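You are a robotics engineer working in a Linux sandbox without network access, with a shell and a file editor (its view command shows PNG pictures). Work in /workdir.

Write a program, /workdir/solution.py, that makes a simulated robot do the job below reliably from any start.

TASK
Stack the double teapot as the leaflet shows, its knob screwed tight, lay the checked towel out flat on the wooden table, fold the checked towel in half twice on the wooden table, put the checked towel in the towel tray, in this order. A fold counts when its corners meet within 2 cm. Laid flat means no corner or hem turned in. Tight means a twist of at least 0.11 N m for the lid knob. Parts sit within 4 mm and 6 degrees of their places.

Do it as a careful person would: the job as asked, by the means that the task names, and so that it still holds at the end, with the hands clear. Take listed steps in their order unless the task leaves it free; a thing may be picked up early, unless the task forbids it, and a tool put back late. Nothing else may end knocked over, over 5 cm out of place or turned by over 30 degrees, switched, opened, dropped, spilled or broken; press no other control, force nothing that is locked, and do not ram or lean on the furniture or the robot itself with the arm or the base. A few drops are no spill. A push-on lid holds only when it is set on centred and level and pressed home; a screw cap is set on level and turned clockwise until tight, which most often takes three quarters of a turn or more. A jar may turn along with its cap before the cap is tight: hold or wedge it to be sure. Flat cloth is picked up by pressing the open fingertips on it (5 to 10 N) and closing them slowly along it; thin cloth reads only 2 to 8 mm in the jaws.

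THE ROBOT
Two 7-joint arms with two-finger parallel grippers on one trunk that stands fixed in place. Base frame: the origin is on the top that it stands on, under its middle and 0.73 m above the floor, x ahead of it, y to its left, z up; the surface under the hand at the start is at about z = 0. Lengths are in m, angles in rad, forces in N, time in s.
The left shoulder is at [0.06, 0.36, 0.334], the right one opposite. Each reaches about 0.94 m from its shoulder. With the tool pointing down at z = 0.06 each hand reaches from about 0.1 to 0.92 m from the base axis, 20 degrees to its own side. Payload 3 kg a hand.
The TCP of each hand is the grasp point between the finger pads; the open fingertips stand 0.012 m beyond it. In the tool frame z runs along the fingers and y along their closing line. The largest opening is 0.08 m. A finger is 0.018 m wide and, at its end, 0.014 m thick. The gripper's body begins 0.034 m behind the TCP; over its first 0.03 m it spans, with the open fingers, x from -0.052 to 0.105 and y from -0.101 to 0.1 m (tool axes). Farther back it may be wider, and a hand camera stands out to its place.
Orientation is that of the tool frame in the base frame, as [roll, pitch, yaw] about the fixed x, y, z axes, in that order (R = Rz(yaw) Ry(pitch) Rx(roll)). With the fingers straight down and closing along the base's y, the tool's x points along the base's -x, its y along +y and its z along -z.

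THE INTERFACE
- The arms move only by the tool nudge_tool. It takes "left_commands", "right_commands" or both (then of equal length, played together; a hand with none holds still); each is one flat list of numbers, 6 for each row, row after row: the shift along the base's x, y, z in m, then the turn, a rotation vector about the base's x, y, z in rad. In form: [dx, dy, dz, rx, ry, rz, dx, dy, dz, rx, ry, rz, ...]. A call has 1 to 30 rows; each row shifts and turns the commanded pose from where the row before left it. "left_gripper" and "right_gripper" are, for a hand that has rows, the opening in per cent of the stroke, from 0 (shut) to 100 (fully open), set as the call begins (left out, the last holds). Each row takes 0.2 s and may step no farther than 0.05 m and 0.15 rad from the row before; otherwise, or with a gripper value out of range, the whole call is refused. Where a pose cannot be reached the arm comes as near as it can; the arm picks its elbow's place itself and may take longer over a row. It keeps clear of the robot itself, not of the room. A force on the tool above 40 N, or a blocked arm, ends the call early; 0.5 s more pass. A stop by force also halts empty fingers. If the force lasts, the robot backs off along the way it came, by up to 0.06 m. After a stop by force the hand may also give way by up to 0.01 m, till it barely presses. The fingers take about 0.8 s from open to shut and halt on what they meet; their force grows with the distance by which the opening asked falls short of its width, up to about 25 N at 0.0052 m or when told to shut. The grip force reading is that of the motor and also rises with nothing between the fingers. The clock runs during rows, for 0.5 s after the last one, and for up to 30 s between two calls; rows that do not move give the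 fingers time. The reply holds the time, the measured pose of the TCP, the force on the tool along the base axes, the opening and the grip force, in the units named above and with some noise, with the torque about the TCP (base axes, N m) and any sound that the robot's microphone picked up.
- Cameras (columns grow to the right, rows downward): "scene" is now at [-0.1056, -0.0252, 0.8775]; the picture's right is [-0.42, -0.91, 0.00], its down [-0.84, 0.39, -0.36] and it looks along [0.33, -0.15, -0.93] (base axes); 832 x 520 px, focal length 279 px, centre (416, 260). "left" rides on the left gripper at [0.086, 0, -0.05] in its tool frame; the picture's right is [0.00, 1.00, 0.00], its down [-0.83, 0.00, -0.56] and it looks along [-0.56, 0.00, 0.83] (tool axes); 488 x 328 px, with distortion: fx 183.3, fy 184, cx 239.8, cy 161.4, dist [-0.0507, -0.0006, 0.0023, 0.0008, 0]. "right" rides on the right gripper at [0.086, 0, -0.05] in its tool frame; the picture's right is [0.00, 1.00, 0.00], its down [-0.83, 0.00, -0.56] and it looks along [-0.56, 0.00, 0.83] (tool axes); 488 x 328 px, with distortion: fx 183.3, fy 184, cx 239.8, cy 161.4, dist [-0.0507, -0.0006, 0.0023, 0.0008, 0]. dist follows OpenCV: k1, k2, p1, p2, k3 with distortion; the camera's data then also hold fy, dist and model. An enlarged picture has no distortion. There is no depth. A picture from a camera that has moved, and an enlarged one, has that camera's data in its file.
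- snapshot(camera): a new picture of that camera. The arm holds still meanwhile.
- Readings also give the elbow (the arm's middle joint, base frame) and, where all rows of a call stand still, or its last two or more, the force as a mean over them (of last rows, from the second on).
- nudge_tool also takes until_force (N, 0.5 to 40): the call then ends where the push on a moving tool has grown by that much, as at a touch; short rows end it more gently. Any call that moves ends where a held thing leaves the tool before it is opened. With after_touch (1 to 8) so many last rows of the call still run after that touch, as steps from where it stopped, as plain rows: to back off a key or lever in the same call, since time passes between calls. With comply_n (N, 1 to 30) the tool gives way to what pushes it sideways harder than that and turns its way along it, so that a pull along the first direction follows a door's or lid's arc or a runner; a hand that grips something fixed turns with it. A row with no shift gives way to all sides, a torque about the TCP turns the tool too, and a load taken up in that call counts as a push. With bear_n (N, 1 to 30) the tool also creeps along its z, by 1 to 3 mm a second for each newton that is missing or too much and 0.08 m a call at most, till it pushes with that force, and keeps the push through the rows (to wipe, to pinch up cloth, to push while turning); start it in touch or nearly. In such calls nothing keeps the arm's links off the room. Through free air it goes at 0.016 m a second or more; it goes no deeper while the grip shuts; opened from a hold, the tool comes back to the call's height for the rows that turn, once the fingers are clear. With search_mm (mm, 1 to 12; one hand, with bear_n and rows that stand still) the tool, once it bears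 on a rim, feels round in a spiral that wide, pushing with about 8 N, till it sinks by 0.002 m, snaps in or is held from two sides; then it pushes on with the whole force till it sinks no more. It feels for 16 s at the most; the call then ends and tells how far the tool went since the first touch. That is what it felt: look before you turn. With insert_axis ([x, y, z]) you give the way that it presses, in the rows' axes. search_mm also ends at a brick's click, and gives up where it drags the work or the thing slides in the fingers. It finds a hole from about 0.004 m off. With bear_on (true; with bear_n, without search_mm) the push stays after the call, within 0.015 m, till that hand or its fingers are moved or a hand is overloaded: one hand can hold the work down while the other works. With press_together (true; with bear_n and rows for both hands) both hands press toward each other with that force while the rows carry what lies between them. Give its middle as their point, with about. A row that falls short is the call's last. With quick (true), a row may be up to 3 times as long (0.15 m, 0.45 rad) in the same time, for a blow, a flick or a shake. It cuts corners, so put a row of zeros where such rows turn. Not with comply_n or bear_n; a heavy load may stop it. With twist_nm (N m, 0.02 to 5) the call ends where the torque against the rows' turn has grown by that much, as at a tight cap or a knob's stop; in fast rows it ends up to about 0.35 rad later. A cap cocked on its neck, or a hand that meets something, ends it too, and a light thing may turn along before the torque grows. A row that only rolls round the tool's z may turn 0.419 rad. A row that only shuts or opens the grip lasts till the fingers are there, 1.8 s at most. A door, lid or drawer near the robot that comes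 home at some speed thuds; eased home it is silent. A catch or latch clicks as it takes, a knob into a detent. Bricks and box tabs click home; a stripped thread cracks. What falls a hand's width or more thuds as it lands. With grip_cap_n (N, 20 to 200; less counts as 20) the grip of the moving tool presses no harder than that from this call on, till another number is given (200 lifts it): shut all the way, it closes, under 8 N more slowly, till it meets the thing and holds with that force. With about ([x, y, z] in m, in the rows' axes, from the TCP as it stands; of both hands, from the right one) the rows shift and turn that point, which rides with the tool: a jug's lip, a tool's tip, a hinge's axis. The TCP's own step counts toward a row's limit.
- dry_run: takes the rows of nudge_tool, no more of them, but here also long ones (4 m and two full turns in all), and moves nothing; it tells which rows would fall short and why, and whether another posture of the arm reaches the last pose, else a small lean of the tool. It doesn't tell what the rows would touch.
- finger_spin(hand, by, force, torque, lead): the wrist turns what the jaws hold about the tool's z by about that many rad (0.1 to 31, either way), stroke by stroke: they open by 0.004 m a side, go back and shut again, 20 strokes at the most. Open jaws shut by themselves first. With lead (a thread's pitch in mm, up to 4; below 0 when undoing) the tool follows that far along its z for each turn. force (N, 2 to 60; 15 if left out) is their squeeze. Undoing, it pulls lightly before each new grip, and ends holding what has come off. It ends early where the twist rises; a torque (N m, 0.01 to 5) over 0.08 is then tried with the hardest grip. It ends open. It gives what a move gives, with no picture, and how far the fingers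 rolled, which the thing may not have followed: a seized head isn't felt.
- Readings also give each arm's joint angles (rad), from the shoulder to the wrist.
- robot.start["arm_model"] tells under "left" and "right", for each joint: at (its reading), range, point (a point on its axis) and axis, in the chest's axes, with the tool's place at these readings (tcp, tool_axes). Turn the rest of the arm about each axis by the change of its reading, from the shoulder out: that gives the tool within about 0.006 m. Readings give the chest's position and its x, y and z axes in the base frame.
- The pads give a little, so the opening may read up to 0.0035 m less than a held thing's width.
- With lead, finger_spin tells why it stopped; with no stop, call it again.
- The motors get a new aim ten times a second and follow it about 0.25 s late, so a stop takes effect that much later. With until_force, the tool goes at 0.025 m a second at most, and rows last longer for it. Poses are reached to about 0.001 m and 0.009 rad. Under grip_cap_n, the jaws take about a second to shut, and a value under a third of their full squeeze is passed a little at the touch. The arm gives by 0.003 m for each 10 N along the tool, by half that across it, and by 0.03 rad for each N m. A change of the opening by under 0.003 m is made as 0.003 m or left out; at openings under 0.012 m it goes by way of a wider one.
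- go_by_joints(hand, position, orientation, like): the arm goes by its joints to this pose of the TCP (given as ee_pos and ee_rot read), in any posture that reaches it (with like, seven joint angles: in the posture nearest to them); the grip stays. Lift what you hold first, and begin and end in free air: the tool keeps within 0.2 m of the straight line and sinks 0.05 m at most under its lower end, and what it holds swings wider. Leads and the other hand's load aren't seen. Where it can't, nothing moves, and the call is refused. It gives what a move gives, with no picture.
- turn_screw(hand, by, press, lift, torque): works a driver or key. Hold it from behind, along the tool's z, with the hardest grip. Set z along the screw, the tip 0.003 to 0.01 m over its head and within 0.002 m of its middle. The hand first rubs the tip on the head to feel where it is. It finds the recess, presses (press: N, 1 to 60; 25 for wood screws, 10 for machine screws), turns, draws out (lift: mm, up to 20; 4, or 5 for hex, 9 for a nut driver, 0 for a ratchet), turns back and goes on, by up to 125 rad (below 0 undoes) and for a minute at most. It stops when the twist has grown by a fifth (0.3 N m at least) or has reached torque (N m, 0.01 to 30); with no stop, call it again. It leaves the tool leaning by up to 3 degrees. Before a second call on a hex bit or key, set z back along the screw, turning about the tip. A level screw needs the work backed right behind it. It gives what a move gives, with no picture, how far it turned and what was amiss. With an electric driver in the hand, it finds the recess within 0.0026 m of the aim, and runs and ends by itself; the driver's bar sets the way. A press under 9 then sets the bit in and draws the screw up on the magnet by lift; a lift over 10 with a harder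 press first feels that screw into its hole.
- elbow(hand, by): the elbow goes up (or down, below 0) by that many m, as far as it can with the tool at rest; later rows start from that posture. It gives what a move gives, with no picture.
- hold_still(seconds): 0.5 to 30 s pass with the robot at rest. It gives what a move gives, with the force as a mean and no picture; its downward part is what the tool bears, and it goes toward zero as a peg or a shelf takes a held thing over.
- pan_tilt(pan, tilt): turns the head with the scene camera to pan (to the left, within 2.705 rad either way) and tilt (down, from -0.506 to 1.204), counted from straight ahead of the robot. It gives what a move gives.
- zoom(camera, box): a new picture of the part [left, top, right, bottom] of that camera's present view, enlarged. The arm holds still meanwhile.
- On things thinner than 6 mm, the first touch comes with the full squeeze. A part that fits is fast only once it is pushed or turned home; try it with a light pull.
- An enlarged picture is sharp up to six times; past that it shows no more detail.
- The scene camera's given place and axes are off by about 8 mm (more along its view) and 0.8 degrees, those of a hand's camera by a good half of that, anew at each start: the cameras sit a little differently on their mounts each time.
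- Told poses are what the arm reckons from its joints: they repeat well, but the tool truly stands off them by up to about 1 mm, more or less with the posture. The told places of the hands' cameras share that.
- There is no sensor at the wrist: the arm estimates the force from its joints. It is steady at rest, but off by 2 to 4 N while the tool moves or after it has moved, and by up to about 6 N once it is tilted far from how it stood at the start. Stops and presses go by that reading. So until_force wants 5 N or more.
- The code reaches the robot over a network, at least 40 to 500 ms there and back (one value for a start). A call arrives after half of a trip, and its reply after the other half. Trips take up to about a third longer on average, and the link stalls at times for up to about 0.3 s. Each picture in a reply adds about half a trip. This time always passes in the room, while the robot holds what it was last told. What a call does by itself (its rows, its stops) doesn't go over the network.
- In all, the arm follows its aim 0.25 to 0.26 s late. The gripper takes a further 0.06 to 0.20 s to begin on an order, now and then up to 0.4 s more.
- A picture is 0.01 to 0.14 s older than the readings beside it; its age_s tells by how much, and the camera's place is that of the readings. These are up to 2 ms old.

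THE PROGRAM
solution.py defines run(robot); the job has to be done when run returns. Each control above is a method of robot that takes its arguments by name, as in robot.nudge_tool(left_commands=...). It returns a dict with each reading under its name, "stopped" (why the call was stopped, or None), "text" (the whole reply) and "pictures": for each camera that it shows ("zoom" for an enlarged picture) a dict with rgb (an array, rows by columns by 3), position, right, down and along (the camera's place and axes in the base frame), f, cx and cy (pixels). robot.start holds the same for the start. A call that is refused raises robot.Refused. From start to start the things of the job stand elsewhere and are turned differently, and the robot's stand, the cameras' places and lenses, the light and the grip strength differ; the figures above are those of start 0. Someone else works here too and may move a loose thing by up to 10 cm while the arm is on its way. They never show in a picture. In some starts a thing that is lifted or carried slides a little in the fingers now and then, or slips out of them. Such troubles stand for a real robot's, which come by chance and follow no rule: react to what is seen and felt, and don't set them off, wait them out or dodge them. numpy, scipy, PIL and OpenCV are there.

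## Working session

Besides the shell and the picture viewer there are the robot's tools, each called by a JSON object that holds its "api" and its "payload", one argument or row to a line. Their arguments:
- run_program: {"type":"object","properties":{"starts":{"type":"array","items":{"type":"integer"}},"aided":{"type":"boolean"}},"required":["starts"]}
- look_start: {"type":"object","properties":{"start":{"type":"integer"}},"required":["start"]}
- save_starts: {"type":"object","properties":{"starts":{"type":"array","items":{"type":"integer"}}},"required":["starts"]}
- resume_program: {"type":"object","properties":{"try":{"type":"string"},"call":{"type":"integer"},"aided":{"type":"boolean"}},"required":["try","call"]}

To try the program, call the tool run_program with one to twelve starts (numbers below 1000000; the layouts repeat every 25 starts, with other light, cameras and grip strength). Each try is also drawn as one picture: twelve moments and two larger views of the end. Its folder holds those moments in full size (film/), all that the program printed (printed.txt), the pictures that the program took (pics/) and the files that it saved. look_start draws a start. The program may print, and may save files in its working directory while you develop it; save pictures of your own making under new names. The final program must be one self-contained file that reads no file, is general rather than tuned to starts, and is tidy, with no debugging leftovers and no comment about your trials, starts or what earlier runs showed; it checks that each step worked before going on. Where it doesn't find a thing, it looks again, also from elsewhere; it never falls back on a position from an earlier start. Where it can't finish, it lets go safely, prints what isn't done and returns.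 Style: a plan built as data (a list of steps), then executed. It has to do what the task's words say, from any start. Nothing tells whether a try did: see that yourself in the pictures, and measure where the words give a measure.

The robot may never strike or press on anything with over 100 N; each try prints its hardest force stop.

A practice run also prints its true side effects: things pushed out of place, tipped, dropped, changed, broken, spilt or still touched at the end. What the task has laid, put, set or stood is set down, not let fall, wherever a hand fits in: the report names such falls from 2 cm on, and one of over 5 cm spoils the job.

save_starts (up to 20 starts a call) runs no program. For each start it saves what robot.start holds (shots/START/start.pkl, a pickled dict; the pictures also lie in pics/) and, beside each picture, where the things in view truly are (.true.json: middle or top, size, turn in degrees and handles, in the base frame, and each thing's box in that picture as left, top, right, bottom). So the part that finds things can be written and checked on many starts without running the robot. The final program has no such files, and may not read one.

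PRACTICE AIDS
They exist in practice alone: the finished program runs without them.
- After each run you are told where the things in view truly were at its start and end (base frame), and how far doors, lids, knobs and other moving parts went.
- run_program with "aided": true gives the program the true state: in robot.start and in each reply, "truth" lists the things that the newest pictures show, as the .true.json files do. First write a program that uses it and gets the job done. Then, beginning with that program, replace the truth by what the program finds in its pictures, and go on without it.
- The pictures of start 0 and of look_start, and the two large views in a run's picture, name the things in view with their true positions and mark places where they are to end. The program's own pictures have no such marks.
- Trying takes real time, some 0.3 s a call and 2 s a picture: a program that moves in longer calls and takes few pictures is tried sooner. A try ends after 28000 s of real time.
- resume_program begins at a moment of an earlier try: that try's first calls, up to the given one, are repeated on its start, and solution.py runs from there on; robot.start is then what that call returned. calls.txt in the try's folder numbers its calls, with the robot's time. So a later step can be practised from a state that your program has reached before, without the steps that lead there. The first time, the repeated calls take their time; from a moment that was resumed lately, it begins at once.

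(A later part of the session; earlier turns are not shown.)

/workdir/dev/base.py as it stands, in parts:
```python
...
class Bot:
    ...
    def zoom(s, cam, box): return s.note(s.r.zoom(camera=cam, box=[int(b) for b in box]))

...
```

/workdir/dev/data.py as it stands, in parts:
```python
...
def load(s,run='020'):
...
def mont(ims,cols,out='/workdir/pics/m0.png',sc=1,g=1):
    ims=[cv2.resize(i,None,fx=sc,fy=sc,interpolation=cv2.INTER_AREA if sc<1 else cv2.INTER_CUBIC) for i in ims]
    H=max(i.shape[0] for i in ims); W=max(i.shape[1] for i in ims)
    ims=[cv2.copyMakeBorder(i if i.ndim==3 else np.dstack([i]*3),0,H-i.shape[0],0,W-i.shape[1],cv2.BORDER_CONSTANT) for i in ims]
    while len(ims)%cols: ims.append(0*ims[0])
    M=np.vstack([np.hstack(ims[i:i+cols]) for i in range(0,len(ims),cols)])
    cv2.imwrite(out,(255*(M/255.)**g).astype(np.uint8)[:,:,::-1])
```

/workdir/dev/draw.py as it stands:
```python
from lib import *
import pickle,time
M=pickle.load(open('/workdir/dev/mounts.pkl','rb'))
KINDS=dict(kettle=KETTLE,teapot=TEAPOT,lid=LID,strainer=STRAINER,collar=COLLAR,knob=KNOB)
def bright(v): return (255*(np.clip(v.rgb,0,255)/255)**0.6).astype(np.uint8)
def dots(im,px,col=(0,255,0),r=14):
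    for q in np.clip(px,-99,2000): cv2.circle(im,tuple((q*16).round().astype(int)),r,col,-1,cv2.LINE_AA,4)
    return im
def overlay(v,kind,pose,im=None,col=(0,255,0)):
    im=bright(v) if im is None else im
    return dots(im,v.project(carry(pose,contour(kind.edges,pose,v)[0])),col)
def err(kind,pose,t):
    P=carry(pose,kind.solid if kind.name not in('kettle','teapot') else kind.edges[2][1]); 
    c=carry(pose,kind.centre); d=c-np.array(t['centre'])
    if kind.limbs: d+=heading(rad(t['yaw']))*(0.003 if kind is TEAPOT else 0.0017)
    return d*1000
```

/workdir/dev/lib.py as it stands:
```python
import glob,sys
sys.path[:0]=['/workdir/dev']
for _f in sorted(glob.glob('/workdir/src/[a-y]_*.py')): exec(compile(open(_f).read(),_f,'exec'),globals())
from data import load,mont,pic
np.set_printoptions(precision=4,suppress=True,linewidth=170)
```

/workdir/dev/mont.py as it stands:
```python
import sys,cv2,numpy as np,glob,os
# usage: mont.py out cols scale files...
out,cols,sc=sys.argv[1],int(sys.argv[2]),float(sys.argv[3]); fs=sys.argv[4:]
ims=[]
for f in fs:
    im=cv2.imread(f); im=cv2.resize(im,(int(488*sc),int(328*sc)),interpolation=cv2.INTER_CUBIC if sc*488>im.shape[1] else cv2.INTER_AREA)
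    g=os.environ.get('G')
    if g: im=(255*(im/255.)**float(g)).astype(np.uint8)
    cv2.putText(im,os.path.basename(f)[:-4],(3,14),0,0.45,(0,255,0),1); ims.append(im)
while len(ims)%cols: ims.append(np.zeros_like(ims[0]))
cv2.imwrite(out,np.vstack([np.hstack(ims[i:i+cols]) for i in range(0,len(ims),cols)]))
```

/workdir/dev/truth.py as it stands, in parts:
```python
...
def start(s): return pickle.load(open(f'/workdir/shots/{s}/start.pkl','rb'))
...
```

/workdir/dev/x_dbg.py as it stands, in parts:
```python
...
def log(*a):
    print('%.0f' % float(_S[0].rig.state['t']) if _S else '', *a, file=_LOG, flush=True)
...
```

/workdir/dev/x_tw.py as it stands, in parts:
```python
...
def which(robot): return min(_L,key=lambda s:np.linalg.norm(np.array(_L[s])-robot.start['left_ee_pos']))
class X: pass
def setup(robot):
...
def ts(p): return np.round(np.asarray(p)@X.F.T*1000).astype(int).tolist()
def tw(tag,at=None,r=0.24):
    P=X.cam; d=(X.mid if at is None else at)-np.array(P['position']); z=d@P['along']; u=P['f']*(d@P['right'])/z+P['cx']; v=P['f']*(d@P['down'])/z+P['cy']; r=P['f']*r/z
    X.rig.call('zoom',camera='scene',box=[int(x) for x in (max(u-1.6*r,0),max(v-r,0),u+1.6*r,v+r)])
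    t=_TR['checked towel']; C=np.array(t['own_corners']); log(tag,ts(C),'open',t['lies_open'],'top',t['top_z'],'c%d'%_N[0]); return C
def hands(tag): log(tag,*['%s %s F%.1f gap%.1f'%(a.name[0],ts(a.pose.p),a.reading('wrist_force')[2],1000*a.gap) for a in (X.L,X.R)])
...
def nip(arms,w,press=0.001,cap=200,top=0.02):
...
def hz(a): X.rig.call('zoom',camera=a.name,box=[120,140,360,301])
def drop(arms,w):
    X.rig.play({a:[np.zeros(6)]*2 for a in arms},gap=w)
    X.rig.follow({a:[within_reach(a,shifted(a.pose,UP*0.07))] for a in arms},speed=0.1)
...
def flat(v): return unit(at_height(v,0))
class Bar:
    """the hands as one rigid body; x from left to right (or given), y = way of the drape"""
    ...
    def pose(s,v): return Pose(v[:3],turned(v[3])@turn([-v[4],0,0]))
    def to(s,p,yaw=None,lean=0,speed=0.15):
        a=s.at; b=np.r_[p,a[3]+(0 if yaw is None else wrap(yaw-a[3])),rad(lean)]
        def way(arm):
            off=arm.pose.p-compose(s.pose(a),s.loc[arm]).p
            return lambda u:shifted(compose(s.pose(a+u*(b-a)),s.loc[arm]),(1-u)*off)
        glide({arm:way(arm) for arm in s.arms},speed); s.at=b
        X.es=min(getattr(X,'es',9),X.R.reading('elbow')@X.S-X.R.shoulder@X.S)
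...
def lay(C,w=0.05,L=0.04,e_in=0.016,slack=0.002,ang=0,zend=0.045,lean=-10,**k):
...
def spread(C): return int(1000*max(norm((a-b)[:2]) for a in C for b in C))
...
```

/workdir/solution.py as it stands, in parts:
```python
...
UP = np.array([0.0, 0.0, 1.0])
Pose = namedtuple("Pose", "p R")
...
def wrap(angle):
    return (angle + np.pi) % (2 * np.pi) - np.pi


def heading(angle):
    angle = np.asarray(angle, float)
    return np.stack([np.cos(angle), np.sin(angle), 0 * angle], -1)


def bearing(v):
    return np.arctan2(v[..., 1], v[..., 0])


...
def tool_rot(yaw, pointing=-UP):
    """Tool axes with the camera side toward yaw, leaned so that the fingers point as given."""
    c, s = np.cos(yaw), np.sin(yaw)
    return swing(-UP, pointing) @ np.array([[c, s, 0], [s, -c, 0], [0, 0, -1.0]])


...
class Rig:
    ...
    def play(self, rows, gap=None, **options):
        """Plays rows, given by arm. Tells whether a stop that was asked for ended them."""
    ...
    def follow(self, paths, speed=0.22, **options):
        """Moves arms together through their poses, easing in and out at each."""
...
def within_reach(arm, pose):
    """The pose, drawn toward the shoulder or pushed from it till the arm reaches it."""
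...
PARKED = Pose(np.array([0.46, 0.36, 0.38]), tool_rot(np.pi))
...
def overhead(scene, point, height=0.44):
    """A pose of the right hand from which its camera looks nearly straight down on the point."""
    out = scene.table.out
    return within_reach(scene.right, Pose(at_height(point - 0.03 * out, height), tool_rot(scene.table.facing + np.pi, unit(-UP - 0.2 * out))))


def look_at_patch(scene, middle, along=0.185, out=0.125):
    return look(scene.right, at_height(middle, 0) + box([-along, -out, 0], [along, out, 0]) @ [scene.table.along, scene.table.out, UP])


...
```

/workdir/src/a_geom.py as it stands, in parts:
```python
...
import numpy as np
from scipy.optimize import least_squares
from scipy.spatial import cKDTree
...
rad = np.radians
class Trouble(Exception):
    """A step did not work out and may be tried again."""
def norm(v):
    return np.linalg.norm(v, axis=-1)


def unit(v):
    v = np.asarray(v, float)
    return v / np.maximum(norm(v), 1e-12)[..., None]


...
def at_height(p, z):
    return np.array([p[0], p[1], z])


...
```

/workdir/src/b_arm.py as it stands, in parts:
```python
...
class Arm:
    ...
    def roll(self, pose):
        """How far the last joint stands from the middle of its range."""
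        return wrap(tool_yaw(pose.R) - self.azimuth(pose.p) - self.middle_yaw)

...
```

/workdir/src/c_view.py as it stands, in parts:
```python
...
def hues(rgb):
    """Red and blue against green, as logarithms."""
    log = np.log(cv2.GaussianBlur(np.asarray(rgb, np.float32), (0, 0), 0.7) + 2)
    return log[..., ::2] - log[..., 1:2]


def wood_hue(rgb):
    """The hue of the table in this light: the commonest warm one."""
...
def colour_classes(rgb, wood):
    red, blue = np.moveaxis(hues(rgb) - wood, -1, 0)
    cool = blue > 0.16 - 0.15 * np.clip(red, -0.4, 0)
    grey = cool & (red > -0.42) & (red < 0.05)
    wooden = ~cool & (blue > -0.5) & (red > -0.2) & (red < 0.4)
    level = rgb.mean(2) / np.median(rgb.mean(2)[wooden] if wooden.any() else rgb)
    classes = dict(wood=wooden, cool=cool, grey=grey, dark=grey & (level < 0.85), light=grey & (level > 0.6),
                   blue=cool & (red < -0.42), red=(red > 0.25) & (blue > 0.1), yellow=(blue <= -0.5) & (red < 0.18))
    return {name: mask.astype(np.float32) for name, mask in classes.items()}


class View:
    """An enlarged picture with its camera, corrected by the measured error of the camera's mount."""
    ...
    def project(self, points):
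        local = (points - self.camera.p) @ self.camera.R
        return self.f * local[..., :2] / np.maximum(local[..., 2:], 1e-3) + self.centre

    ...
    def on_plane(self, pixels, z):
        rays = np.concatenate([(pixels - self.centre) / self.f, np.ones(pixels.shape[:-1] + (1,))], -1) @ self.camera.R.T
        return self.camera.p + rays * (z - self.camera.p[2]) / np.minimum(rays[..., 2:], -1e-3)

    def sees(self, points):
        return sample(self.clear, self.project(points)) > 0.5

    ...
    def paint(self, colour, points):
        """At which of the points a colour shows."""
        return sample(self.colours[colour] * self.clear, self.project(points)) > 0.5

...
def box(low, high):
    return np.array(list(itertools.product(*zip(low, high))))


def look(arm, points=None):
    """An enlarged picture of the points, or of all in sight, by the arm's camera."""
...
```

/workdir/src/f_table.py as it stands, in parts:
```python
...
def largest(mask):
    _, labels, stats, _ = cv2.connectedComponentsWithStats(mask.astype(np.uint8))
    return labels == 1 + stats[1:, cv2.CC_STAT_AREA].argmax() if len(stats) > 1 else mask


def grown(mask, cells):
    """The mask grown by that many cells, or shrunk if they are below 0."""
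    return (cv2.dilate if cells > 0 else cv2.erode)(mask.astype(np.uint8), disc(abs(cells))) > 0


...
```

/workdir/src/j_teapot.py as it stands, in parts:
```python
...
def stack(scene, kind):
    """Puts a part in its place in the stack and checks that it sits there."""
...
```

```bash
cd /workdir; cat > dev/t_hue.py <<'E'
from draw import *
ims=[]
for s in (25,26,27,29,31,34):
    D=load(s); wood=wood_hue(D['wide']['rgb']); v=View(D['towel'],M[s],wood)
    h=hues(v.rgb)-wood
    sc=np.zeros((328,328),np.float32); x=np.clip((h[...,0]+0.8)*160,0,327).astype(int); y=np.clip((1.0-h[...,1])*160,0,327).astype(int)
    np.add.at(sc,(y,x),1); sc=(np.clip(np.log1p(sc)/5,0,1)*255).astype(np.uint8); sc=np.dstack([sc]*3)
    for k in np.arange(-0.8,1.3,0.2): sc[:,int((k+0.8)*160)%328,2]=255 if abs(k)<1e-6 else 90; sc[int((1.0-k)*160)%328,:,2]=255 if abs(k)<1e-6 else 90
    ims.append(np.hstack([bright(v),sc])); print(s,v.rgb.shape,wood)
mont(ims,2,sc=0.7)
E
cd dev; python t_hue.py
```

```text
Traceback (most recent call last):
  File "/workdir/dev/t_hue.py", line 9, in <module>
    ims.append(np.hstack([bright(v),sc])); print(s,v.rgb.shape,wood)
               ~~~~~~~~~^^^^^^^^^^^^^^^^
ValueError: all the input array dimensions except for the concatenation axis must match exactly, but along dimension 0, the array at index 0 has size 327 and the array at index 1 has size 328
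```

View /workdir/pics/m0.png

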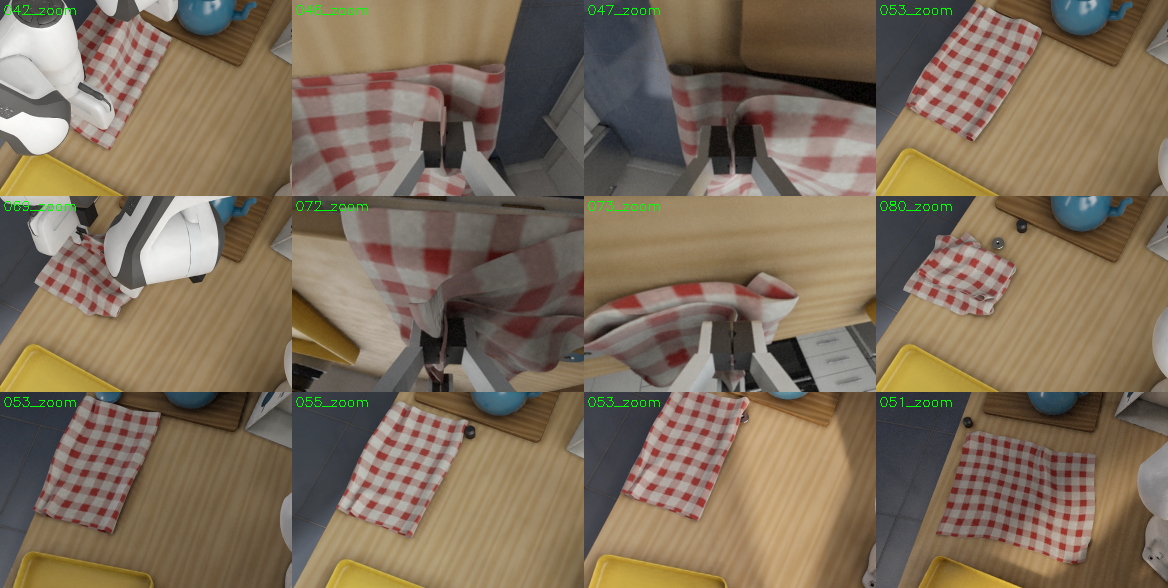

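```bash
cd /workdir/dev; sed -i 's/np.hstack(\[bright(v),sc\])/np.hstack([cv2.resize(bright(v),(488,328)),sc])/' t_hue.py; python t_hue.py
```

```text
25 (327, 488, 3) [ 0.3326 -0.4893]
26 (327, 488, 3) [ 0.136  -0.3202]
27 (327, 488, 3) [ 0.2673 -0.3832]
29 (327, 488, 3) [ 0.2723 -0.4696]
31 (327, 488, 3) [ 0.1993 -0.3615]
34 (327, 488, 3) [ 0.2385 -0.3879]
```

View /workdir/pics/m0.png

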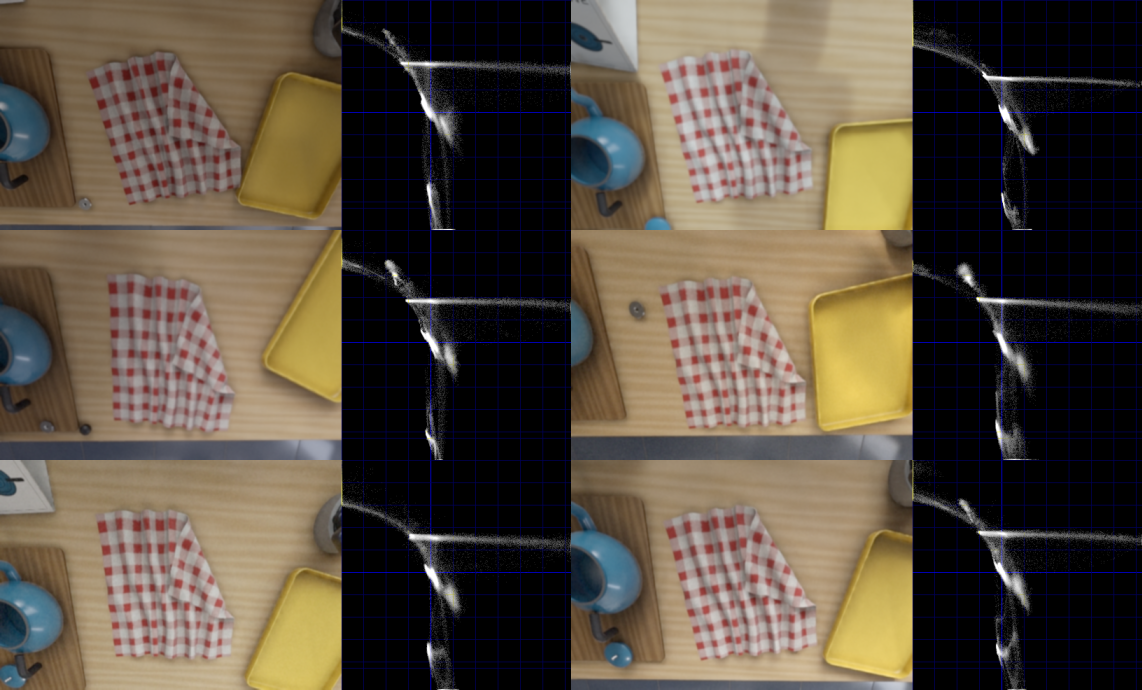

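```bash
cd /workdir; python - <<'E'
s=open('src/c_view.py').read()
s=s.replace('''    classes = dict(wood=wooden, cool=cool, grey=grey, dark=grey & (level < 0.85), light=grey & (level > 0.6),
                   blue=cool & (red < -0.42), red=(red > 0.25) & (blue > 0.1), yellow=(blue <= -0.5) & (red < 0.18))
''','''    reddish = (red > 0.2) & (blue > 0.15)
    white = np.median(blue[reddish]) if reddish.sum() > 30 else 0.37
    cloth = (blue > white / 2) & (blue < white + 0.1 + 0.2 * np.maximum(red, 0)) & (red > -0.5 * white - 0.09)
    classes = dict(wood=wooden, cool=cool, grey=grey, dark=grey & (level < 0.85), light=grey & (level > 0.6), blue=cool & (red < -0.42),
                   yellow=(blue <= -0.5) & (red < 0.18), cloth=cloth, check=cloth & (blue > 0.8 * white) & (red > 0.13 - 0.5 * white))
''')
open('src/c_view.py','w').write(s)
E
grep -n '"red"' src/*.py
cat > src/k_outline.py <<'E'
# ---------------------------------------------------------------- seeing the towel

Corner = namedtuple("Corner", "p legs angle")


class Outline:
    """The towel's border on the table, anticlockwise in steps of 2 mm, as far as a view shows it."""

    def __init__(self, view, middle, reach, cell=0.002):
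        axis = np.arange(-reach, reach, cell)
        points = at_height(middle, 0.003) + np.stack(np.meshgrid(axis, axis, [0.0]), -1)[:, :, 0]
        checks = grown(view.paint("check", points), -0.002 / cell)
        mask = view.paint("cloth", points) & grown(checks, 0.03 / cell)
        mask = largest(grown(grown(grown(mask, -0.002 / cell), 0.005 / cell), -0.003 / cell))
        self.area, self.whole = mask.sum() * cell ** 2, False
        if self.area < 0.001:
            raise Trouble("the towel is not in view")
        border = max(cv2.findContours(mask.astype(np.uint8), cv2.RETR_EXTERNAL, cv2.CHAIN_APPROX_NONE)[0], key=len)[::-1, 0]
        self.area = cv2.contourArea(border) * cell ** 2
        line = gaussian_filter1d(points[border[:, 1], border[:, 0]] * [1, 1, 0], 0.002 / cell, axis=0, mode="wrap")
        run = np.r_[0, np.cumsum(norm(np.diff(line, axis=0)))]
        picks = np.searchsorted(run, np.arange(0, run[-1], 0.002))
        clear = grown(np.pad(view.sees(points)[1:-1, 1:-1], 1), -0.005 / cell)
        self.points, self.seen = line[picks], clear[border[picks, 1], border[picks, 0]]
        self.whole, self.middle = self.seen.all(), self.points.mean(0)

    def corners(self, leg=0.036):
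        """Where the border turns sharply outward."""
        count, found = int(leg / 0.002), []
        ahead, behind = (unit(np.roll(self.points, -side * count, 0) - self.points) for side in (1, -1))
        angles = np.arctan2(np.cross(ahead, behind)[:, 2], (ahead * behind).sum(1)) % (2 * np.pi)
        for index in np.flatnonzero((angles == minimum_filter1d(angles, count, mode="wrap")) & (angles < rad(135))):
            arms = [(index + side * np.arange(3, count)) % len(self.points) for side in (1, -1)]
            if self.seen[np.ravel(arms)].mean() > 0.6 and self.seen[index]:
                found.append(Corner(self.points[index], (ahead[index], behind[index]), angles[index]))
        return found


E
sed -i 's/^from scipy.optimize import least_squares/from scipy.ndimage import gaussian_filter1d, minimum_filter1d\nfrom scipy.optimize import least_squares/' src/a_geom.py
cat > dev/t_tw.py <<'E'
from draw import *
ims=[]
def show(v,o,cs):
    im=dots(bright(v),v.project(o.points[o.seen]),(0,255,0),8); dots(im,v.project(o.points[~o.seen]),(0,0,255),8)
    for c in cs: dots(im,v.project(c.p[None]),(255,255,0),50)
    return cv2.resize(im,(488,328))
if __name__=='__main__':
  for s in range(25,37):
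    D=load(s); wood=wood_hue(D['wide']['rgb']); v=View(D['towel'],M[s],wood); C=np.array(D['T']['towel']['own_corners'])
    o=Outline(v,C.mean(0),0.35); cs=o.corners()
    print(s,'%.4f'%o.area,o.whole,[(int(np.degrees(c.angle)),int(norm(C-c.p).argmin()),int(1000*norm((C-c.p)[:,:2]).min())) for c in cs])
    if s%3==0: ims.append(show(v,o,cs))
  for s in (1,3,7,21):
    fs=sorted(glob.glob(f'/workdir/runs/035_start{s}/pics/*zoom.png')); 
    fs=[f for f in fs if pic(f)['rgb'].shape[1]==488]; wood=wood_hue(cv2.imread(f'/workdir/runs/035_start{s}/pics/000_right.png')[:,:,::-1])
    for f in fs:
        P=pic(f); v=View(P,np.zeros(6),wood); m=v.on_plane(np.array([244.,100]),0)
        try: o=Outline(v,m,0.12,0.001)
        except Trouble as t: print(t); continue
        cs=o.corners(0.024); ims.append(show(v,o,cs))
  mont(ims[:16],4,sc=0.6)
E
cd dev; python t_tw.py
```

```text
25 0.0685 True [(97, 3, 1), (96, 0, 6), (115, 1, 6), (124, 2, 148)]
26 0.0677 True [(98, 3, 5), (98, 0, 7), (99, 1, 5), (124, 2, 145)]
27 0.0675 True [(95, 0, 8), (100, 1, 7), (128, 2, 147), (94, 3, 2)]
28 0.0677 True [(98, 0, 8), (100, 1, 5), (124, 2, 149), (95, 3, 3)]
29 0.0685 True [(100, 0, 6), (96, 1, 4), (128, 2, 145), (94, 3, 2)]
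30 0.0682 True [(97, 3, 5), (100, 0, 8), (99, 1, 2), (126, 2, 147)]
31 0.0676 True [(100, 0, 7), (101, 1, 6), (127, 2, 147), (97, 3, 4)]
32 0.0681 True [(97, 3, 3), (100, 0, 8), (95, 1, 6), (127, 2, 147)]
33 0.0687 True [(96, 3, 2), (119, 0, 72), (99, 0, 7), (97, 1, 2), (123, 2, 146)]
34 0.0682 True [(98, 3, 4), (100, 0, 7), (102, 1, 4), (124, 2, 147)]
35 0.0675 True [(93, 0, 10), (98, 1, 7), (126, 2, 151), (94, 3, 2)]
36 0.0677 True [(97, 3, 2), (99, 0, 8), (107, 1, 0), (126, 2, 146)]
```

View /workdir/pics/m0.png

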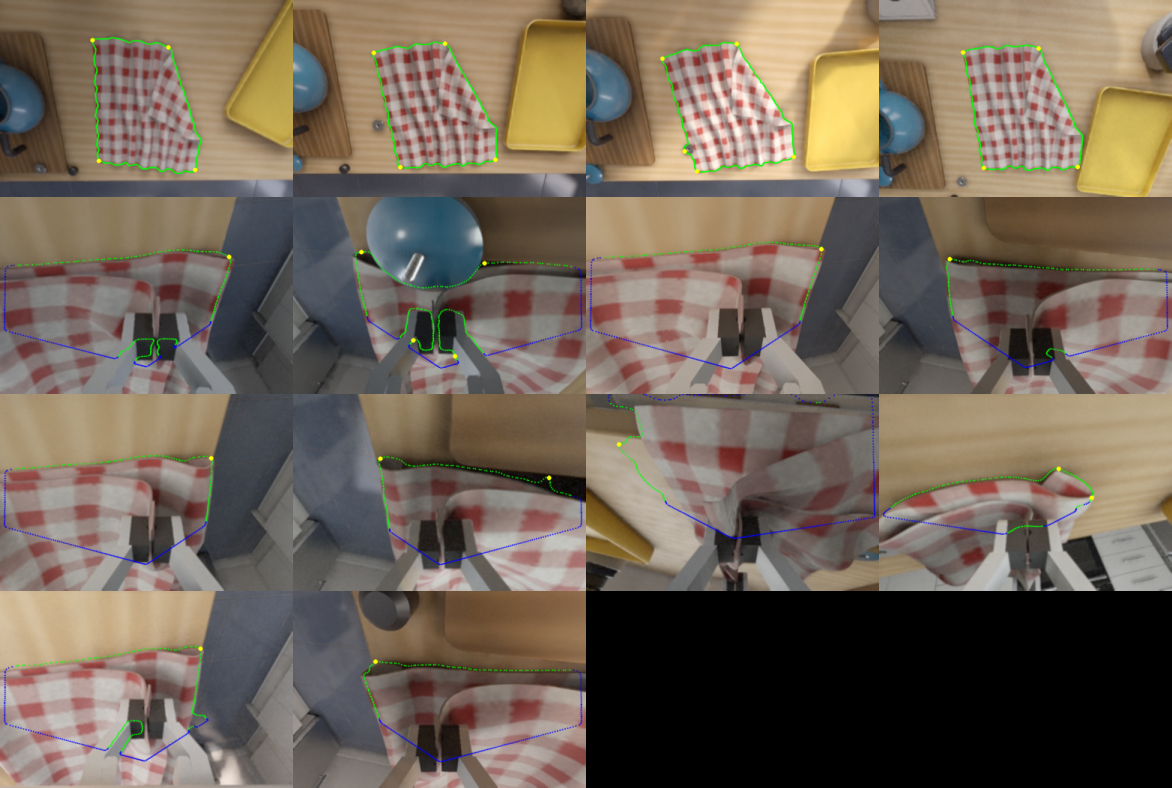

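```bash
cd /workdir; python - <<'E'
s=open('src/c_view.py').read()
s=s.replace("cloth = (blue > white / 2) & (blue < white + 0.1 + 0.2 * np.maximum(red, 0)) & (red > -0.5 * white - 0.09)","cloth = (blue > 0.6 * white) & (blue < white + 0.1 + 0.2 * np.maximum(red, 0)) & (red > -0.5 * white - 0.09) & (level > 0.2)")
open('src/c_view.py','w').write(s)
s=open('src/k_outline.py').read()
s=s.rstrip()+'''

    def farthest(self, direction):
        points = self.points[self.seen]
        return points[(points @ direction).argmax()]

    def quadrangle(self, along):
        """The four corners, anticlockwise from the one that lies back along the direction and to its right."""
        angle = rad(cv2.minAreaRect(self.points[:, :2].astype(np.float32))[2])
        angle = bearing(along) + wrap(4 * (angle - bearing(along))) / 4
        return np.array([self.farthest(heading(angle + rad(45 + 90 * i))) for i in (2, 3, 0, 1)])


def corner_below(arm, expected, outward):
    """The corner of the towel that points outward near the expected place, as the arm's own camera sees it."""
    view = look(arm, at_height(expected, 0) + box([-0.045, -0.045, 0], [0.045, 0.045, 0]))
    return Outline(view, expected, 0.06, 0.001).farthest(outward)


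'''
open('src/k_outline.py','w').write(s)
E
cat > dev/x_z.py <<'E'
def truth(): return np.array(_TR['checked towel']['own_corners'])
class _Tb: pass
def see(mid,tag=''):
    X.sc.table=_Tb(); X.sc.table.out,X.sc.table.along,X.sc.table.facing=X.S,X.T,X.f
    X.rig.follow({X.L:[within_reach(X.L,Pose(at_height(X.L.pose.p,0.3),X.L.pose.R)),PARKED],X.R:[within_reach(X.R,Pose(at_height(X.R.pose.p,0.3),X.R.pose.R)),overhead(X.sc,mid,0.36)]},gap=0.08)
    o=Outline(look_at_patch(X.sc,mid,0.22,0.2),mid,0.3); Q=o.quadrangle(X.T); t=_TR['checked towel']
    log(tag,ts(truth()),'open',t['lies_open'],'top',t['top_z'],'c%d'%_N[0],'| seen',ts(Q[:,:3]),'%.4f'%o.area); return Q
def take_edge(A,B,n,w=0.05,L=0.04,ins=(0.016,0.016),lean=0,top=0.02,**k):
    e=flat(B-A); G={}
    def goal(c,sg,i,z): return Pose(at_height(c+n*(L-w/2)+sg*e*i,z),tool_rot(bearing(-sg*e),unit(-UP+np.tan(rad(lean))*sg*e)))
    spec=((X.L,A,1,ins[0]),(X.R,B,-1,ins[1]))
    X.rig.follow({a:[within_reach(a,Pose(at_height(a.pose.p,max(a.pose.p[2],0.2)),a.pose.R)),within_reach(a,goal(c,sg,i,0.2)),goal(c,sg,i,0.06)] for a,c,sg,i in spec},gap=w)
    for a,c,sg,i in spec:
        p=corner_below(a,c,-n-sg*e); G[a]=[goal(p,sg,i,0.035)]; log('   corner',ts(p),ts(p-c))
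    X.rig.follow(G); nip([X.L,X.R],w,top=top,**k)
def zfold(bar,y,free_at,hang,half,late=0.015,ahead=0.035,zend=0.045,lean=-10,tag='z',ins=(0.016,0.016),shove=0.01,drag=0.0,skew=0):
    sg=np.sign(np.cross(heading(bar.at[3]),y)[2]); yaw=bar.at[3]; free_at=at_height(free_at,0); e=heading(yaw)
    bar.to(free_at+y*(0.01+drag)+UP*(hang+0.02),speed=0.1); tw(tag+' hang',bar.at[:3]-UP*hang/2)
    if drag: bar.to(free_at-y*0.05+UP*(hang-0.05),speed=0.08)
    bar.to(free_at-y*(half+late)+UP*(hang-half-late),speed=0.10)
    bar.to(free_at-y*(ahead+0.04)+UP*(zend+0.03)+e*skew,lean=0.5*lean*sg,speed=0.08)
    want=[corner_below(a,a.pose.p+y*(ahead+0.04)-s*e*i,y-s*e) for a,s,i in zip(bar.arms,(1,-1),ins)]; log('   lower',ts(want),'true',ts(truth()))
    R=bar.pose(np.r_[0,0,0,yaw,rad(lean)*sg]).R; span=norm(bar.arms[1].pose.p-bar.arms[0].pose.p)
    P={a:at_height(c-y*ahead+s*e*i,zend) for a,c,s,i in zip(bar.arms,want,(1,-1),ins)}
    log('   span',int(1000*span),int(1000*norm(P[bar.arms[0]]-P[bar.arms[1]])))
    X.rig.follow({a:[Pose(P[a],R@bar.loc[a].R)] for a in bar.arms},speed=0.06); hz(X.L); log('   at',ts(truth())); hands('  ')
    X.rig.play({a:[np.r_[y*shove,0,0,0]]*2+[np.zeros(6)] for a in bar.arms},gap=0.07)
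    drop(bar.arms,0.07); hz(X.L); return see(free_at-y*half/2,tag)
def zfold1(Q,**k):
    take_edge(Q[3],Q[2],flat(Q[0]+Q[1]-Q[2]-Q[3])); bar=Bar([X.L,X.R],slack=0.002); t=X.t=min((X.t0+X.t1)/2+0.02,X.t1-0.17)-0.018
    bar.to(X.T*t+X.S*(X.edge-0.12)+UP*0.25,bearing(X.T))
    Q=zfold(bar,X.S,X.T*t+X.S*(X.edge-0.045),0.375,0.2,tag='f1',skew=0.018,**k); C=truth(); log('ERR1',[ts(C[i]-C[j]) for i,j in ((0,1),(3,2))]); return Q
def zfold2(Q,w=0.05,L=0.04,ins=(0.016,0.016),press=0.001,**k):
    take_edge(Q[3],Q[0],flat(Q[1]+Q[2]-Q[0]-Q[3]),w=w,L=L,ins=ins,lean=12,top=0.022,press=press); bar=Bar([X.L,X.R]); s=bar.at[:3]@X.S
    bar.to(bar.at[:3]+X.T*0.05+UP*0.15,bearing(-X.S))
    Q=zfold(bar,-X.T,X.T*(X.t-0.08)+X.S*(s-0.03),0.275,0.15,tag='f2',ins=ins,**k); log('ERR2',spread(truth())); return Q
E
cat > dev/x_e.py <<'E'
def run(robot):
  try:
    setup(robot); s=which(robot); C=tw('start'); X.R.wood=wood_hue(robot.start['pictures']['right']['rgb']); X.L.wood=wood_hue(robot.start['pictures']['left']['rgb'])
    C=lay(C); Q=see(C.mean(0),'flat')
    Q=zfold1(Q,**{1:dict(),3:dict(drag=0.02),7:dict(lean=-25),17:dict(drag=0.02,lean=0),21:dict(drag=0.02,zend=0.035)}[s])
    Q=zfold2(Q,**{1:dict(),3:dict(w=0.06,L=0.045),7:dict(w=0.06,L=0.04),17:dict(w=0.07,L=0.05),21:dict(ins=(0.024,0.016),press=0.002)}[s])
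  except (Trouble,SystemExit) as t: log('END',t)
E
./mk dev/x_dbg.py dev/x_tw.py dev/x_z.py dev/x_e.py; python -c "import ast;ast.parse(open('solution.py').read())"; cd dev; python t_tw.py | head -3
```

```text
25 0.0678 True [(96, 3, 1), (95, 0, 7), (116, 1, 4), (126, 2, 148)]
26 0.0672 True [(97, 3, 5), (99, 0, 8), (97, 1, 4), (125, 2, 145)]
27 0.0668 True [(98, 0, 10), (101, 1, 5), (127, 2, 147), (93, 3, 2)]
```

{"api": "run_program", "payload": {
  "starts": [1,3,7,17,21],
  "aided": true
}}

```text
start 1: the program ran to its end; ended at 120 s after 62 calls; force stops 0; side effects: check towel is still touched; picture: runs/036_start1/film.png
truly, at the start (base frame, m): enamel kettle middle [0.594, -0.351, 0.06], turned 45.0 degrees; enamel teapot middle [0.713, -0.506, 0.05], turned -25.0 degrees; tea strainer middle [0.798, -0.398, 0.038], turned -105.0 degrees; teapot lid middle [0.673, -0.174, 0.03], turned -22.0 degrees; knob collar middle [0.882, -0.442, 0.004], turned 75.0 degrees; lid knob middle [0.779, -0.221, 0.01], turned 25.0 degrees; checked towel middle [0.381, -0.181, 0.01], its own corners [[0.566, -0.15, 0.001], [0.346, 0.016, 0.001], [0.379, -0.189, 0.013], [0.4, -0.386, 0.002]], 60% lying open; wooden table top [0.301, -0.286, 0.0], turned 135.0 degrees; towel tray top [0.246, 0.097, 0.004], turned 139.0 degrees; teapot leaflet middle [0.485, -0.632, 0.133], turned 126.0 degrees; drying board middle [0.658, -0.375, 0.005], turned 135.0 degrees
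truly, at the end (base frame, m): enamel kettle middle [0.594, -0.351, 0.06], turned 45.0 degrees; enamel teapot middle [0.713, -0.506, 0.05], turned -25.0 degrees; tea strainer middle [0.798, -0.398, 0.038], turned -105.0 degrees; teapot lid middle [0.673, -0.174, 0.03], turned -22.0 degrees; knob collar middle [0.882, -0.442, 0.004], turned 75.0 degrees; lid knob middle [0.779, -0.221, 0.01], turned 25.0 degrees; checked towel middle [0.488, -0.104, 0.02], its own corners [[0.532, -0.022, 0.065], [0.497, -0.035, 0.044], [0.484, 0.015, 0.008], [0.495, -0.035, 0.006]], 25% lying open; wooden table top [0.301, -0.286, 0.0], turned 135.0 degrees; towel tray top [0.246, 0.097, 0.004], turned 139.0 degrees; towel tray middle [0.246, 0.097, 0.015], turned 139.0 degrees; drying board middle [0.658, -0.375, 0.005], turned 135.0 degrees

start 3: the program ran to its end; ended at 113 s after 49 calls; force stops 0; side effects: none; picture: runs/036_start3/film.png
truly, at the start (base frame, m): enamel kettle middle [0.605, -0.349, 0.06], turned 44.0 degrees; enamel teapot middle [0.751, -0.553, 0.04], turned -140.0 degrees; tea strainer middle [0.862, -0.429, 0.028], turned 155.0 degrees; teapot lid middle [0.804, -0.262, 0.026], turned -2.0 degrees; knob collar middle [0.852, -0.325, 0.011], turned -171.0 degrees; lid knob middle [0.54, -0.245, 0.01], turned -37.0 degrees; checked towel middle [0.377, -0.12, 0.01], its own corners [[0.563, -0.093, 0.001], [0.346, 0.078, 0.001], [0.375, -0.127, 0.012], [0.392, -0.325, 0.002]], 60% lying open; wooden table top [0.301, -0.286, 0.0], turned 135.0 degrees; towel tray top [0.204, 0.082, 0.004], turned 136.0 degrees; teapot leaflet middle [0.462, -0.656, 0.133], turned 127.0 degrees
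truly, at the end (base frame, m): enamel kettle middle [0.605, -0.349, 0.06], turned 44.0 degrees; enamel teapot middle [0.751, -0.553, 0.04], turned -140.0 degrees; tea strainer middle [0.862, -0.429, 0.028], turned 155.0 degrees; teapot lid middle [0.804, -0.262, 0.026], turned -2.0 degrees; knob collar middle [0.852, -0.325, 0.011], turned -171.0 degrees; lid knob middle [0.541, -0.245, 0.01], turned -38.0 degrees; checked towel middle [0.51, -0.089, 0.003], its own corners [[0.478, 0.089, 0.001], [0.468, 0.078, 0.001], [0.657, -0.139, 0.001], [0.668, -0.126, 0.009]], 50% lying open; wooden table top [0.301, -0.286, 0.0], turned 135.0 degrees; towel tray top [0.204, 0.082, 0.004], turned 136.0 degrees; towel tray middle [0.204, 0.082, 0.015], turned 136.0 degrees

start 7: the program ran to its end; ended at 98 s after 49 calls; force stops 1, the hardest at 40 N; side effects: none; picture: runs/036_start7/film.png
truly, at the start (base frame, m): enamel kettle middle [0.559, -0.315, 0.06], turned 45.0 degrees; enamel teapot middle [0.687, -0.496, 0.048], turned -45.0 degrees; tea strainer middle [0.789, -0.452, 0.028], turned -60.0 degrees; teapot lid middle [0.733, -0.237, 0.03], turned 41.0 degrees; knob collar middle [0.534, -0.108, 0.004], turned -45.0 degrees; lid knob middle [0.559, -0.172, 0.01], turned 62.0 degrees; checked towel middle [0.38, -0.057, 0.01], its own corners [[0.567, -0.04, 0.001], [0.365, 0.138, 0.014], [0.378, -0.066, 0.013], [0.383, -0.262, 0.002]], 60% lying open; wooden table top [0.265, -0.251, 0.0], turned 135.0 degrees; towel tray top [0.191, 0.112, 0.004], turned 135.0 degrees; teapot leaflet middle [0.475, -0.657, 0.133], turned 127.0 degrees; drying board middle [0.622, -0.339, 0.005], turned 135.0 degrees
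truly, at the end (base frame, m): enamel kettle middle [0.559, -0.315, 0.06], turned 45.0 degrees; enamel teapot middle [0.687, -0.496, 0.048], turned -45.0 degrees; tea strainer middle [0.789, -0.452, 0.028], turned -60.0 degrees; teapot lid middle [0.733, -0.237, 0.03], turned 41.0 degrees; knob collar middle [0.534, -0.108, 0.004], turned -45.0 degrees; lid knob middle [0.559, -0.172, 0.01], turned 62.0 degrees; checked towel middle [0.426, -0.055, 0.004], its own corners [[0.345, 0.098, 0.001], [0.36, 0.085, 0.001], [0.593, -0.065, 0.002], [0.586, -0.044, 0.001]], 49% lying open; towel tray top [0.191, 0.112, 0.004], turned 135.0 degrees; towel tray middle [0.191, 0.112, 0.015], turned 135.0 degrees

start 17: the program ran to its end; ended at 142 s after 70 calls; force stops 0; side effects: none; picture: runs/036_start17/film.png
truly, at the start (base frame, m): enamel kettle middle [0.559, -0.315, 0.06], turned 45.0 degrees; enamel teapot middle [0.643, -0.446, 0.05], turned 45.0 degrees; tea strainer middle [0.81, -0.436, 0.028], turned 46.0 degrees; teapot lid middle [0.711, -0.206, 0.03], turned -113.0 degrees; knob collar middle [0.843, -0.371, 0.004], turned -67.0 degrees; lid knob middle [0.615, -0.077, 0.01], turned 43.0 degrees; checked towel middle [0.365, -0.117, 0.01], its own corners [[0.553, -0.107, 0.001], [0.354, 0.083, 0.001], [0.363, -0.124, 0.013], [0.361, -0.322, 0.002]], 59% lying open; wooden table top [0.265, -0.251, 0.0], turned 135.0 degrees; towel tray top [0.168, 0.143, 0.004], turned 126.0 degrees; teapot leaflet middle [0.456, -0.652, 0.133], turned 125.0 degrees; drying board middle [0.622, -0.339, 0.005], turned 135.0 degrees
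truly, at the end (base frame, m): enamel kettle middle [0.559, -0.315, 0.06], turned 45.0 degrees; enamel teapot middle [0.643, -0.446, 0.05], turned 45.0 degrees; tea strainer middle [0.81, -0.436, 0.028], turned 46.0 degrees; teapot lid middle [0.711, -0.206, 0.03], turned -113.0 degrees; knob collar middle [0.843, -0.371, 0.004], turned -67.0 degrees; lid knob middle [0.623, -0.073, 0.01], turned 20.0 degrees; checked towel middle [0.363, -0.049, 0.011], its own corners [[0.403, 0.086, 0.001], [0.36, -0.071, 0.004], [0.358, -0.023, 0.001], [0.442, 0.065, 0.014]], 29% lying open; wooden table top [0.265, -0.251, 0.0], turned 135.0 degrees; towel tray top [0.168, 0.143, 0.004], turned 126.0 degrees

start 21: the program ran to its end; ended at 132 s after 70 calls; force stops 0; side effects: none; picture: runs/036_start21/film.png
truly, at the start (base frame, m): enamel kettle middle [0.558, -0.316, 0.06], turned 45.0 degrees; enamel teapot middle [0.764, -0.47, 0.04], turned 134.0 degrees; tea strainer middle [0.76, -0.289, 0.038], turned -24.0 degrees; teapot lid middle [0.846, -0.388, 0.02], turned 162.0 degrees; knob collar middle [0.508, -0.179, 0.004], turned 68.0 degrees; lid knob middle [0.67, -0.122, 0.01], turned -30.0 degrees; checked towel middle [0.385, -0.05, 0.01], its own corners [[0.572, -0.041, 0.001], [0.375, 0.15, 0.001], [0.383, -0.058, 0.013], [0.38, -0.255, 0.002]], 59% lying open; wooden table top [0.265, -0.251, 0.0], turned 135.0 degrees; towel tray top [0.165, 0.153, 0.004], turned 145.0 degrees; drying board middle [0.622, -0.339, 0.005], turned 135.0 degrees; teapot leaflet middle [0.444, -0.641, 0.133], turned 148.0 degrees
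truly, at the end (base frame, m): enamel kettle middle [0.558, -0.316, 0.06], turned 45.0 degrees; enamel teapot middle [0.764, -0.47, 0.04], turned 134.0 degrees; tea strainer middle [0.76, -0.289, 0.038], turned -24.0 degrees; teapot lid middle [0.846, -0.388, 0.02], turned 162.0 degrees; knob collar middle [0.508, -0.179, 0.004], turned 68.0 degrees; lid knob middle [0.67, -0.122, 0.01], turned -30.0 degrees; checked towel middle [0.378, -0.049, 0.01], its own corners [[0.392, 0.055, 0.028], [0.391, -0.062, 0.01], [0.412, 0.05, 0.001], [0.436, 0.035, 0.001]], 25% lying open; wooden table top [0.265, -0.251, 0.0], turned 135.0 degrees; towel tray top [0.165, 0.153, 0.004], turned 145.0 degrees
```

```bash
cd /workdir; ./lg 036 190 | grep -v -e ' start ' -e '^[0-9]* hang' -e sides -e SPIKE -e 'call [0-9]* in row' -e 'f1 hang' -e '^[0-9]* flat' -e 'corner' -e '    l \[' | sed 's/, /,/g'; for s in 1 17 21; do ls runs/036_start$s/pics | grep zoom.png | cut -c1-3| tr '\n' ' '; echo; done
```

```text
-- 036_start1
19   pinch l z13.9 F3.7 gap 2.4>2.4 r z14.6 F3.3 gap 2.8>2.8
65   pinch l z14.3 F5.5 gap 2.4>2.4 r z15.0 F2.3 gap 2.4>2.4
78    lower [[275,397,0],[552,398,0]] true [[273,287,62],[275,361,1],[556,364,1],[561,287,62]]
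78    span 255 244
80    at [[275,364,33],[275,361,1],[556,364,1],[553,366,32]]
89 f1 [[274,392,2],[275,361,1],[557,363,1],[556,385,18]] open 0.46 top 0.024 c45 | seen [[279,221,0],[582,224,0],[571,396,0],[276,397,0]] 0.0549
89 ERR1 [[-1,30,1],[-1,22,17]]
110   pinch l z17.3 F3.5 gap 3.8>3.8 r z17.5 F3.7 gap 5.9>5.9
114 f2 hang [[308,361,285],[289,327,268],[316,353,26],[339,334,32]] open 0.1 top 0.301 c58
120 END the towel is not in view
-- 036_start17
20   pinch l z14.1 F2.5 gap 2.9>2.9 r z14.3 F2.7 gap 2.6>2.6
72   pinch l z14.0 F3.9 gap 2.6>2.6 r z14.5 F2.6 gap 3.6>2.4
87    lower [[219,379,0],[508,385,0]] true [[207,286,62],[223,387,1],[513,373,13],[492,286,69]]
87    span 267 257
89    at [[218,345,32],[223,387,1],[513,373,14],[493,350,41]]
98 f1 [[214,378,1],[223,387,1],[513,373,14],[499,378,20]] open 0.48 top 0.031 c46 | seen [[218,217,0],[522,193,0],[505,413,0],[216,376,0]] 0.0568
98 ERR1 [[-8,-8,0],[-13,5,6]]
116   pinch l z16.3 F2.3 gap 2.6>2.6 r z16.8 F3.1 gap 6.5>6.0
121 f2 hang [[251,347,282],[231,192,155],[268,240,1],[271,361,46]] open 0.11 top 0.31 c58
127    lower [[266,358,0],[228,149,0]] true [[334,349,62],[338,221,7],[271,238,1],[269,365,13]]
127    span 132 181
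130    at [[299,346,32],[305,204,4],[269,237,1],[266,359,13]]
141 f2 [[224,346,1],[305,204,4],[269,237,1],[267,359,14]] open 0.29 top 0.045 c70 | seen [[211,152,0],[335,116,0],[384,334,0],[233,341,0]] 0.0332
141 ERR2 162
-- 036_start21
19   pinch l z13.7 F2.2 gap 2.4>2.4 r z14.0 F0.0 gap 2.8>2.8
65   pinch l z13.8 F1.7 gap 2.4>2.4 r z13.7 F0.5 gap 2.4>2.4
79    lower [[214,384,0],[497,396,0]] true [[217,288,51],[216,396,1],[509,389,2],[504,295,54]]
79    span 240 251
81    at [[214,352,24],[216,395,1],[508,395,2],[511,372,24]]
90 f1 [[214,387,2],[216,395,1],[508,395,1],[508,390,3]] open 0.5 top 0.03 c46 | seen [[213,244,0],[520,215,0],[516,400,0],[217,405,0]] 0.0578
90 ERR1 [[-1,-8,1],[-1,-5,2]]
108   pinch l z16.2 F4.1 gap 2.4>2.4 r z16.9 F5.0 gap 3.5>3.5
113 f2 hang [[246,354,297],[206,250,160],[257,329,1],[246,345,15]] open 0.1 top 0.311 c58
119    lower [[230,329,0],[252,169,0]] true [[332,353,78],[339,255,5],[255,329,1],[281,342,1]]
119    span 101 121
121    at [[265,312,49],[320,232,9],[256,327,1],[283,334,1]]
132 f2 [[238,316,28],[320,233,10],[256,327,1],[284,333,1]] open 0.25 top 0.046 c70 | seen [[235,152,0],[371,152,0],[368,353,0],[227,344,0]] 0.0302
132 ERR2 117
-- 036_start3
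21   pinch l z14.0 F0.4 gap 2.7>2.7 r z13.8 F3.1 gap 3.9>2.7
76   pinch l z14.2 F4.2 gap 2.7>2.3 r z13.3 F0.7 gap 3.1>2.7
91    lower [[269,388,0],[548,384,0]] true [[276,288,61],[276,385,1],[562,366,1],[561,298,64]]
91    span 247 246
95    at [[274,356,31],[276,386,1],[563,366,1],[556,362,36]]
105 f1 [[275,401,1],[276,386,1],[563,366,1],[561,383,9]] open 0.5 top 0.026 c46 | seen [[270,213,0],[583,215,0],[572,393,0],[274,403,0]] 0.0592
105 ERR1 [[-1,15,0],[-1,17,8]]
112 END the towel is not in view
-- 036_start7
17   pinch l z14.0 F2.7 gap 2.6>2.6 r z12.8 F5.5 gap 2.3>2.3
65   pinch l z14.0 F3.2 gap 8.3>8.3 r z12.8 F3.1 gap 2.6>2.6
78    lower [[206,317,0],[460,372,0]] true [[236,320,66],[204,315,1],[467,371,2],[498,288,66]]
78    span 222 228
81    at [[207,319,44],[199,315,1],[465,373,2],[465,342,36]]
90 f1 [[175,313,1],[194,315,1],[465,373,2],[445,383,1]] open 0.49 top 0.024 c45 | seen [[221,136,0],[516,202,0],[455,381,0],[168,327,0]] 0.0577
90 ERR1 [[-20,-1,0],[-20,10,-1]]
98 END stopped in row 2 (left hand): the force on the tool passed its limit at 40 N (the readings are from after the stop); the commanded pose is now the measured one
002 016 026 028 031 032 043 047 048 051 055 058 061 062 074 078 079 
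002 016 026 028 031 032 044 049 050 053 057 060 063 064 075 079 080 082 087 089 
002 016 026 028 031 032 043 048 049 052 056 059 062 063 074 078 079 081 086 089 
```

```bash
cd /workdir; G=0.7 python dev/mont.py pics/m0.png 4 0.6 runs/036_start1/pics/0{47,51,55,58}_zoom.png runs/036_start17/pics/0{50,53,57,60}_zoom.png runs/036_start21/pics/0{59,62,63,74}_zoom.png runs/036_start1/pics/0{61,62,74,78}_zoom.png 2>&1 | tail -2
```

```text
(no output)
```

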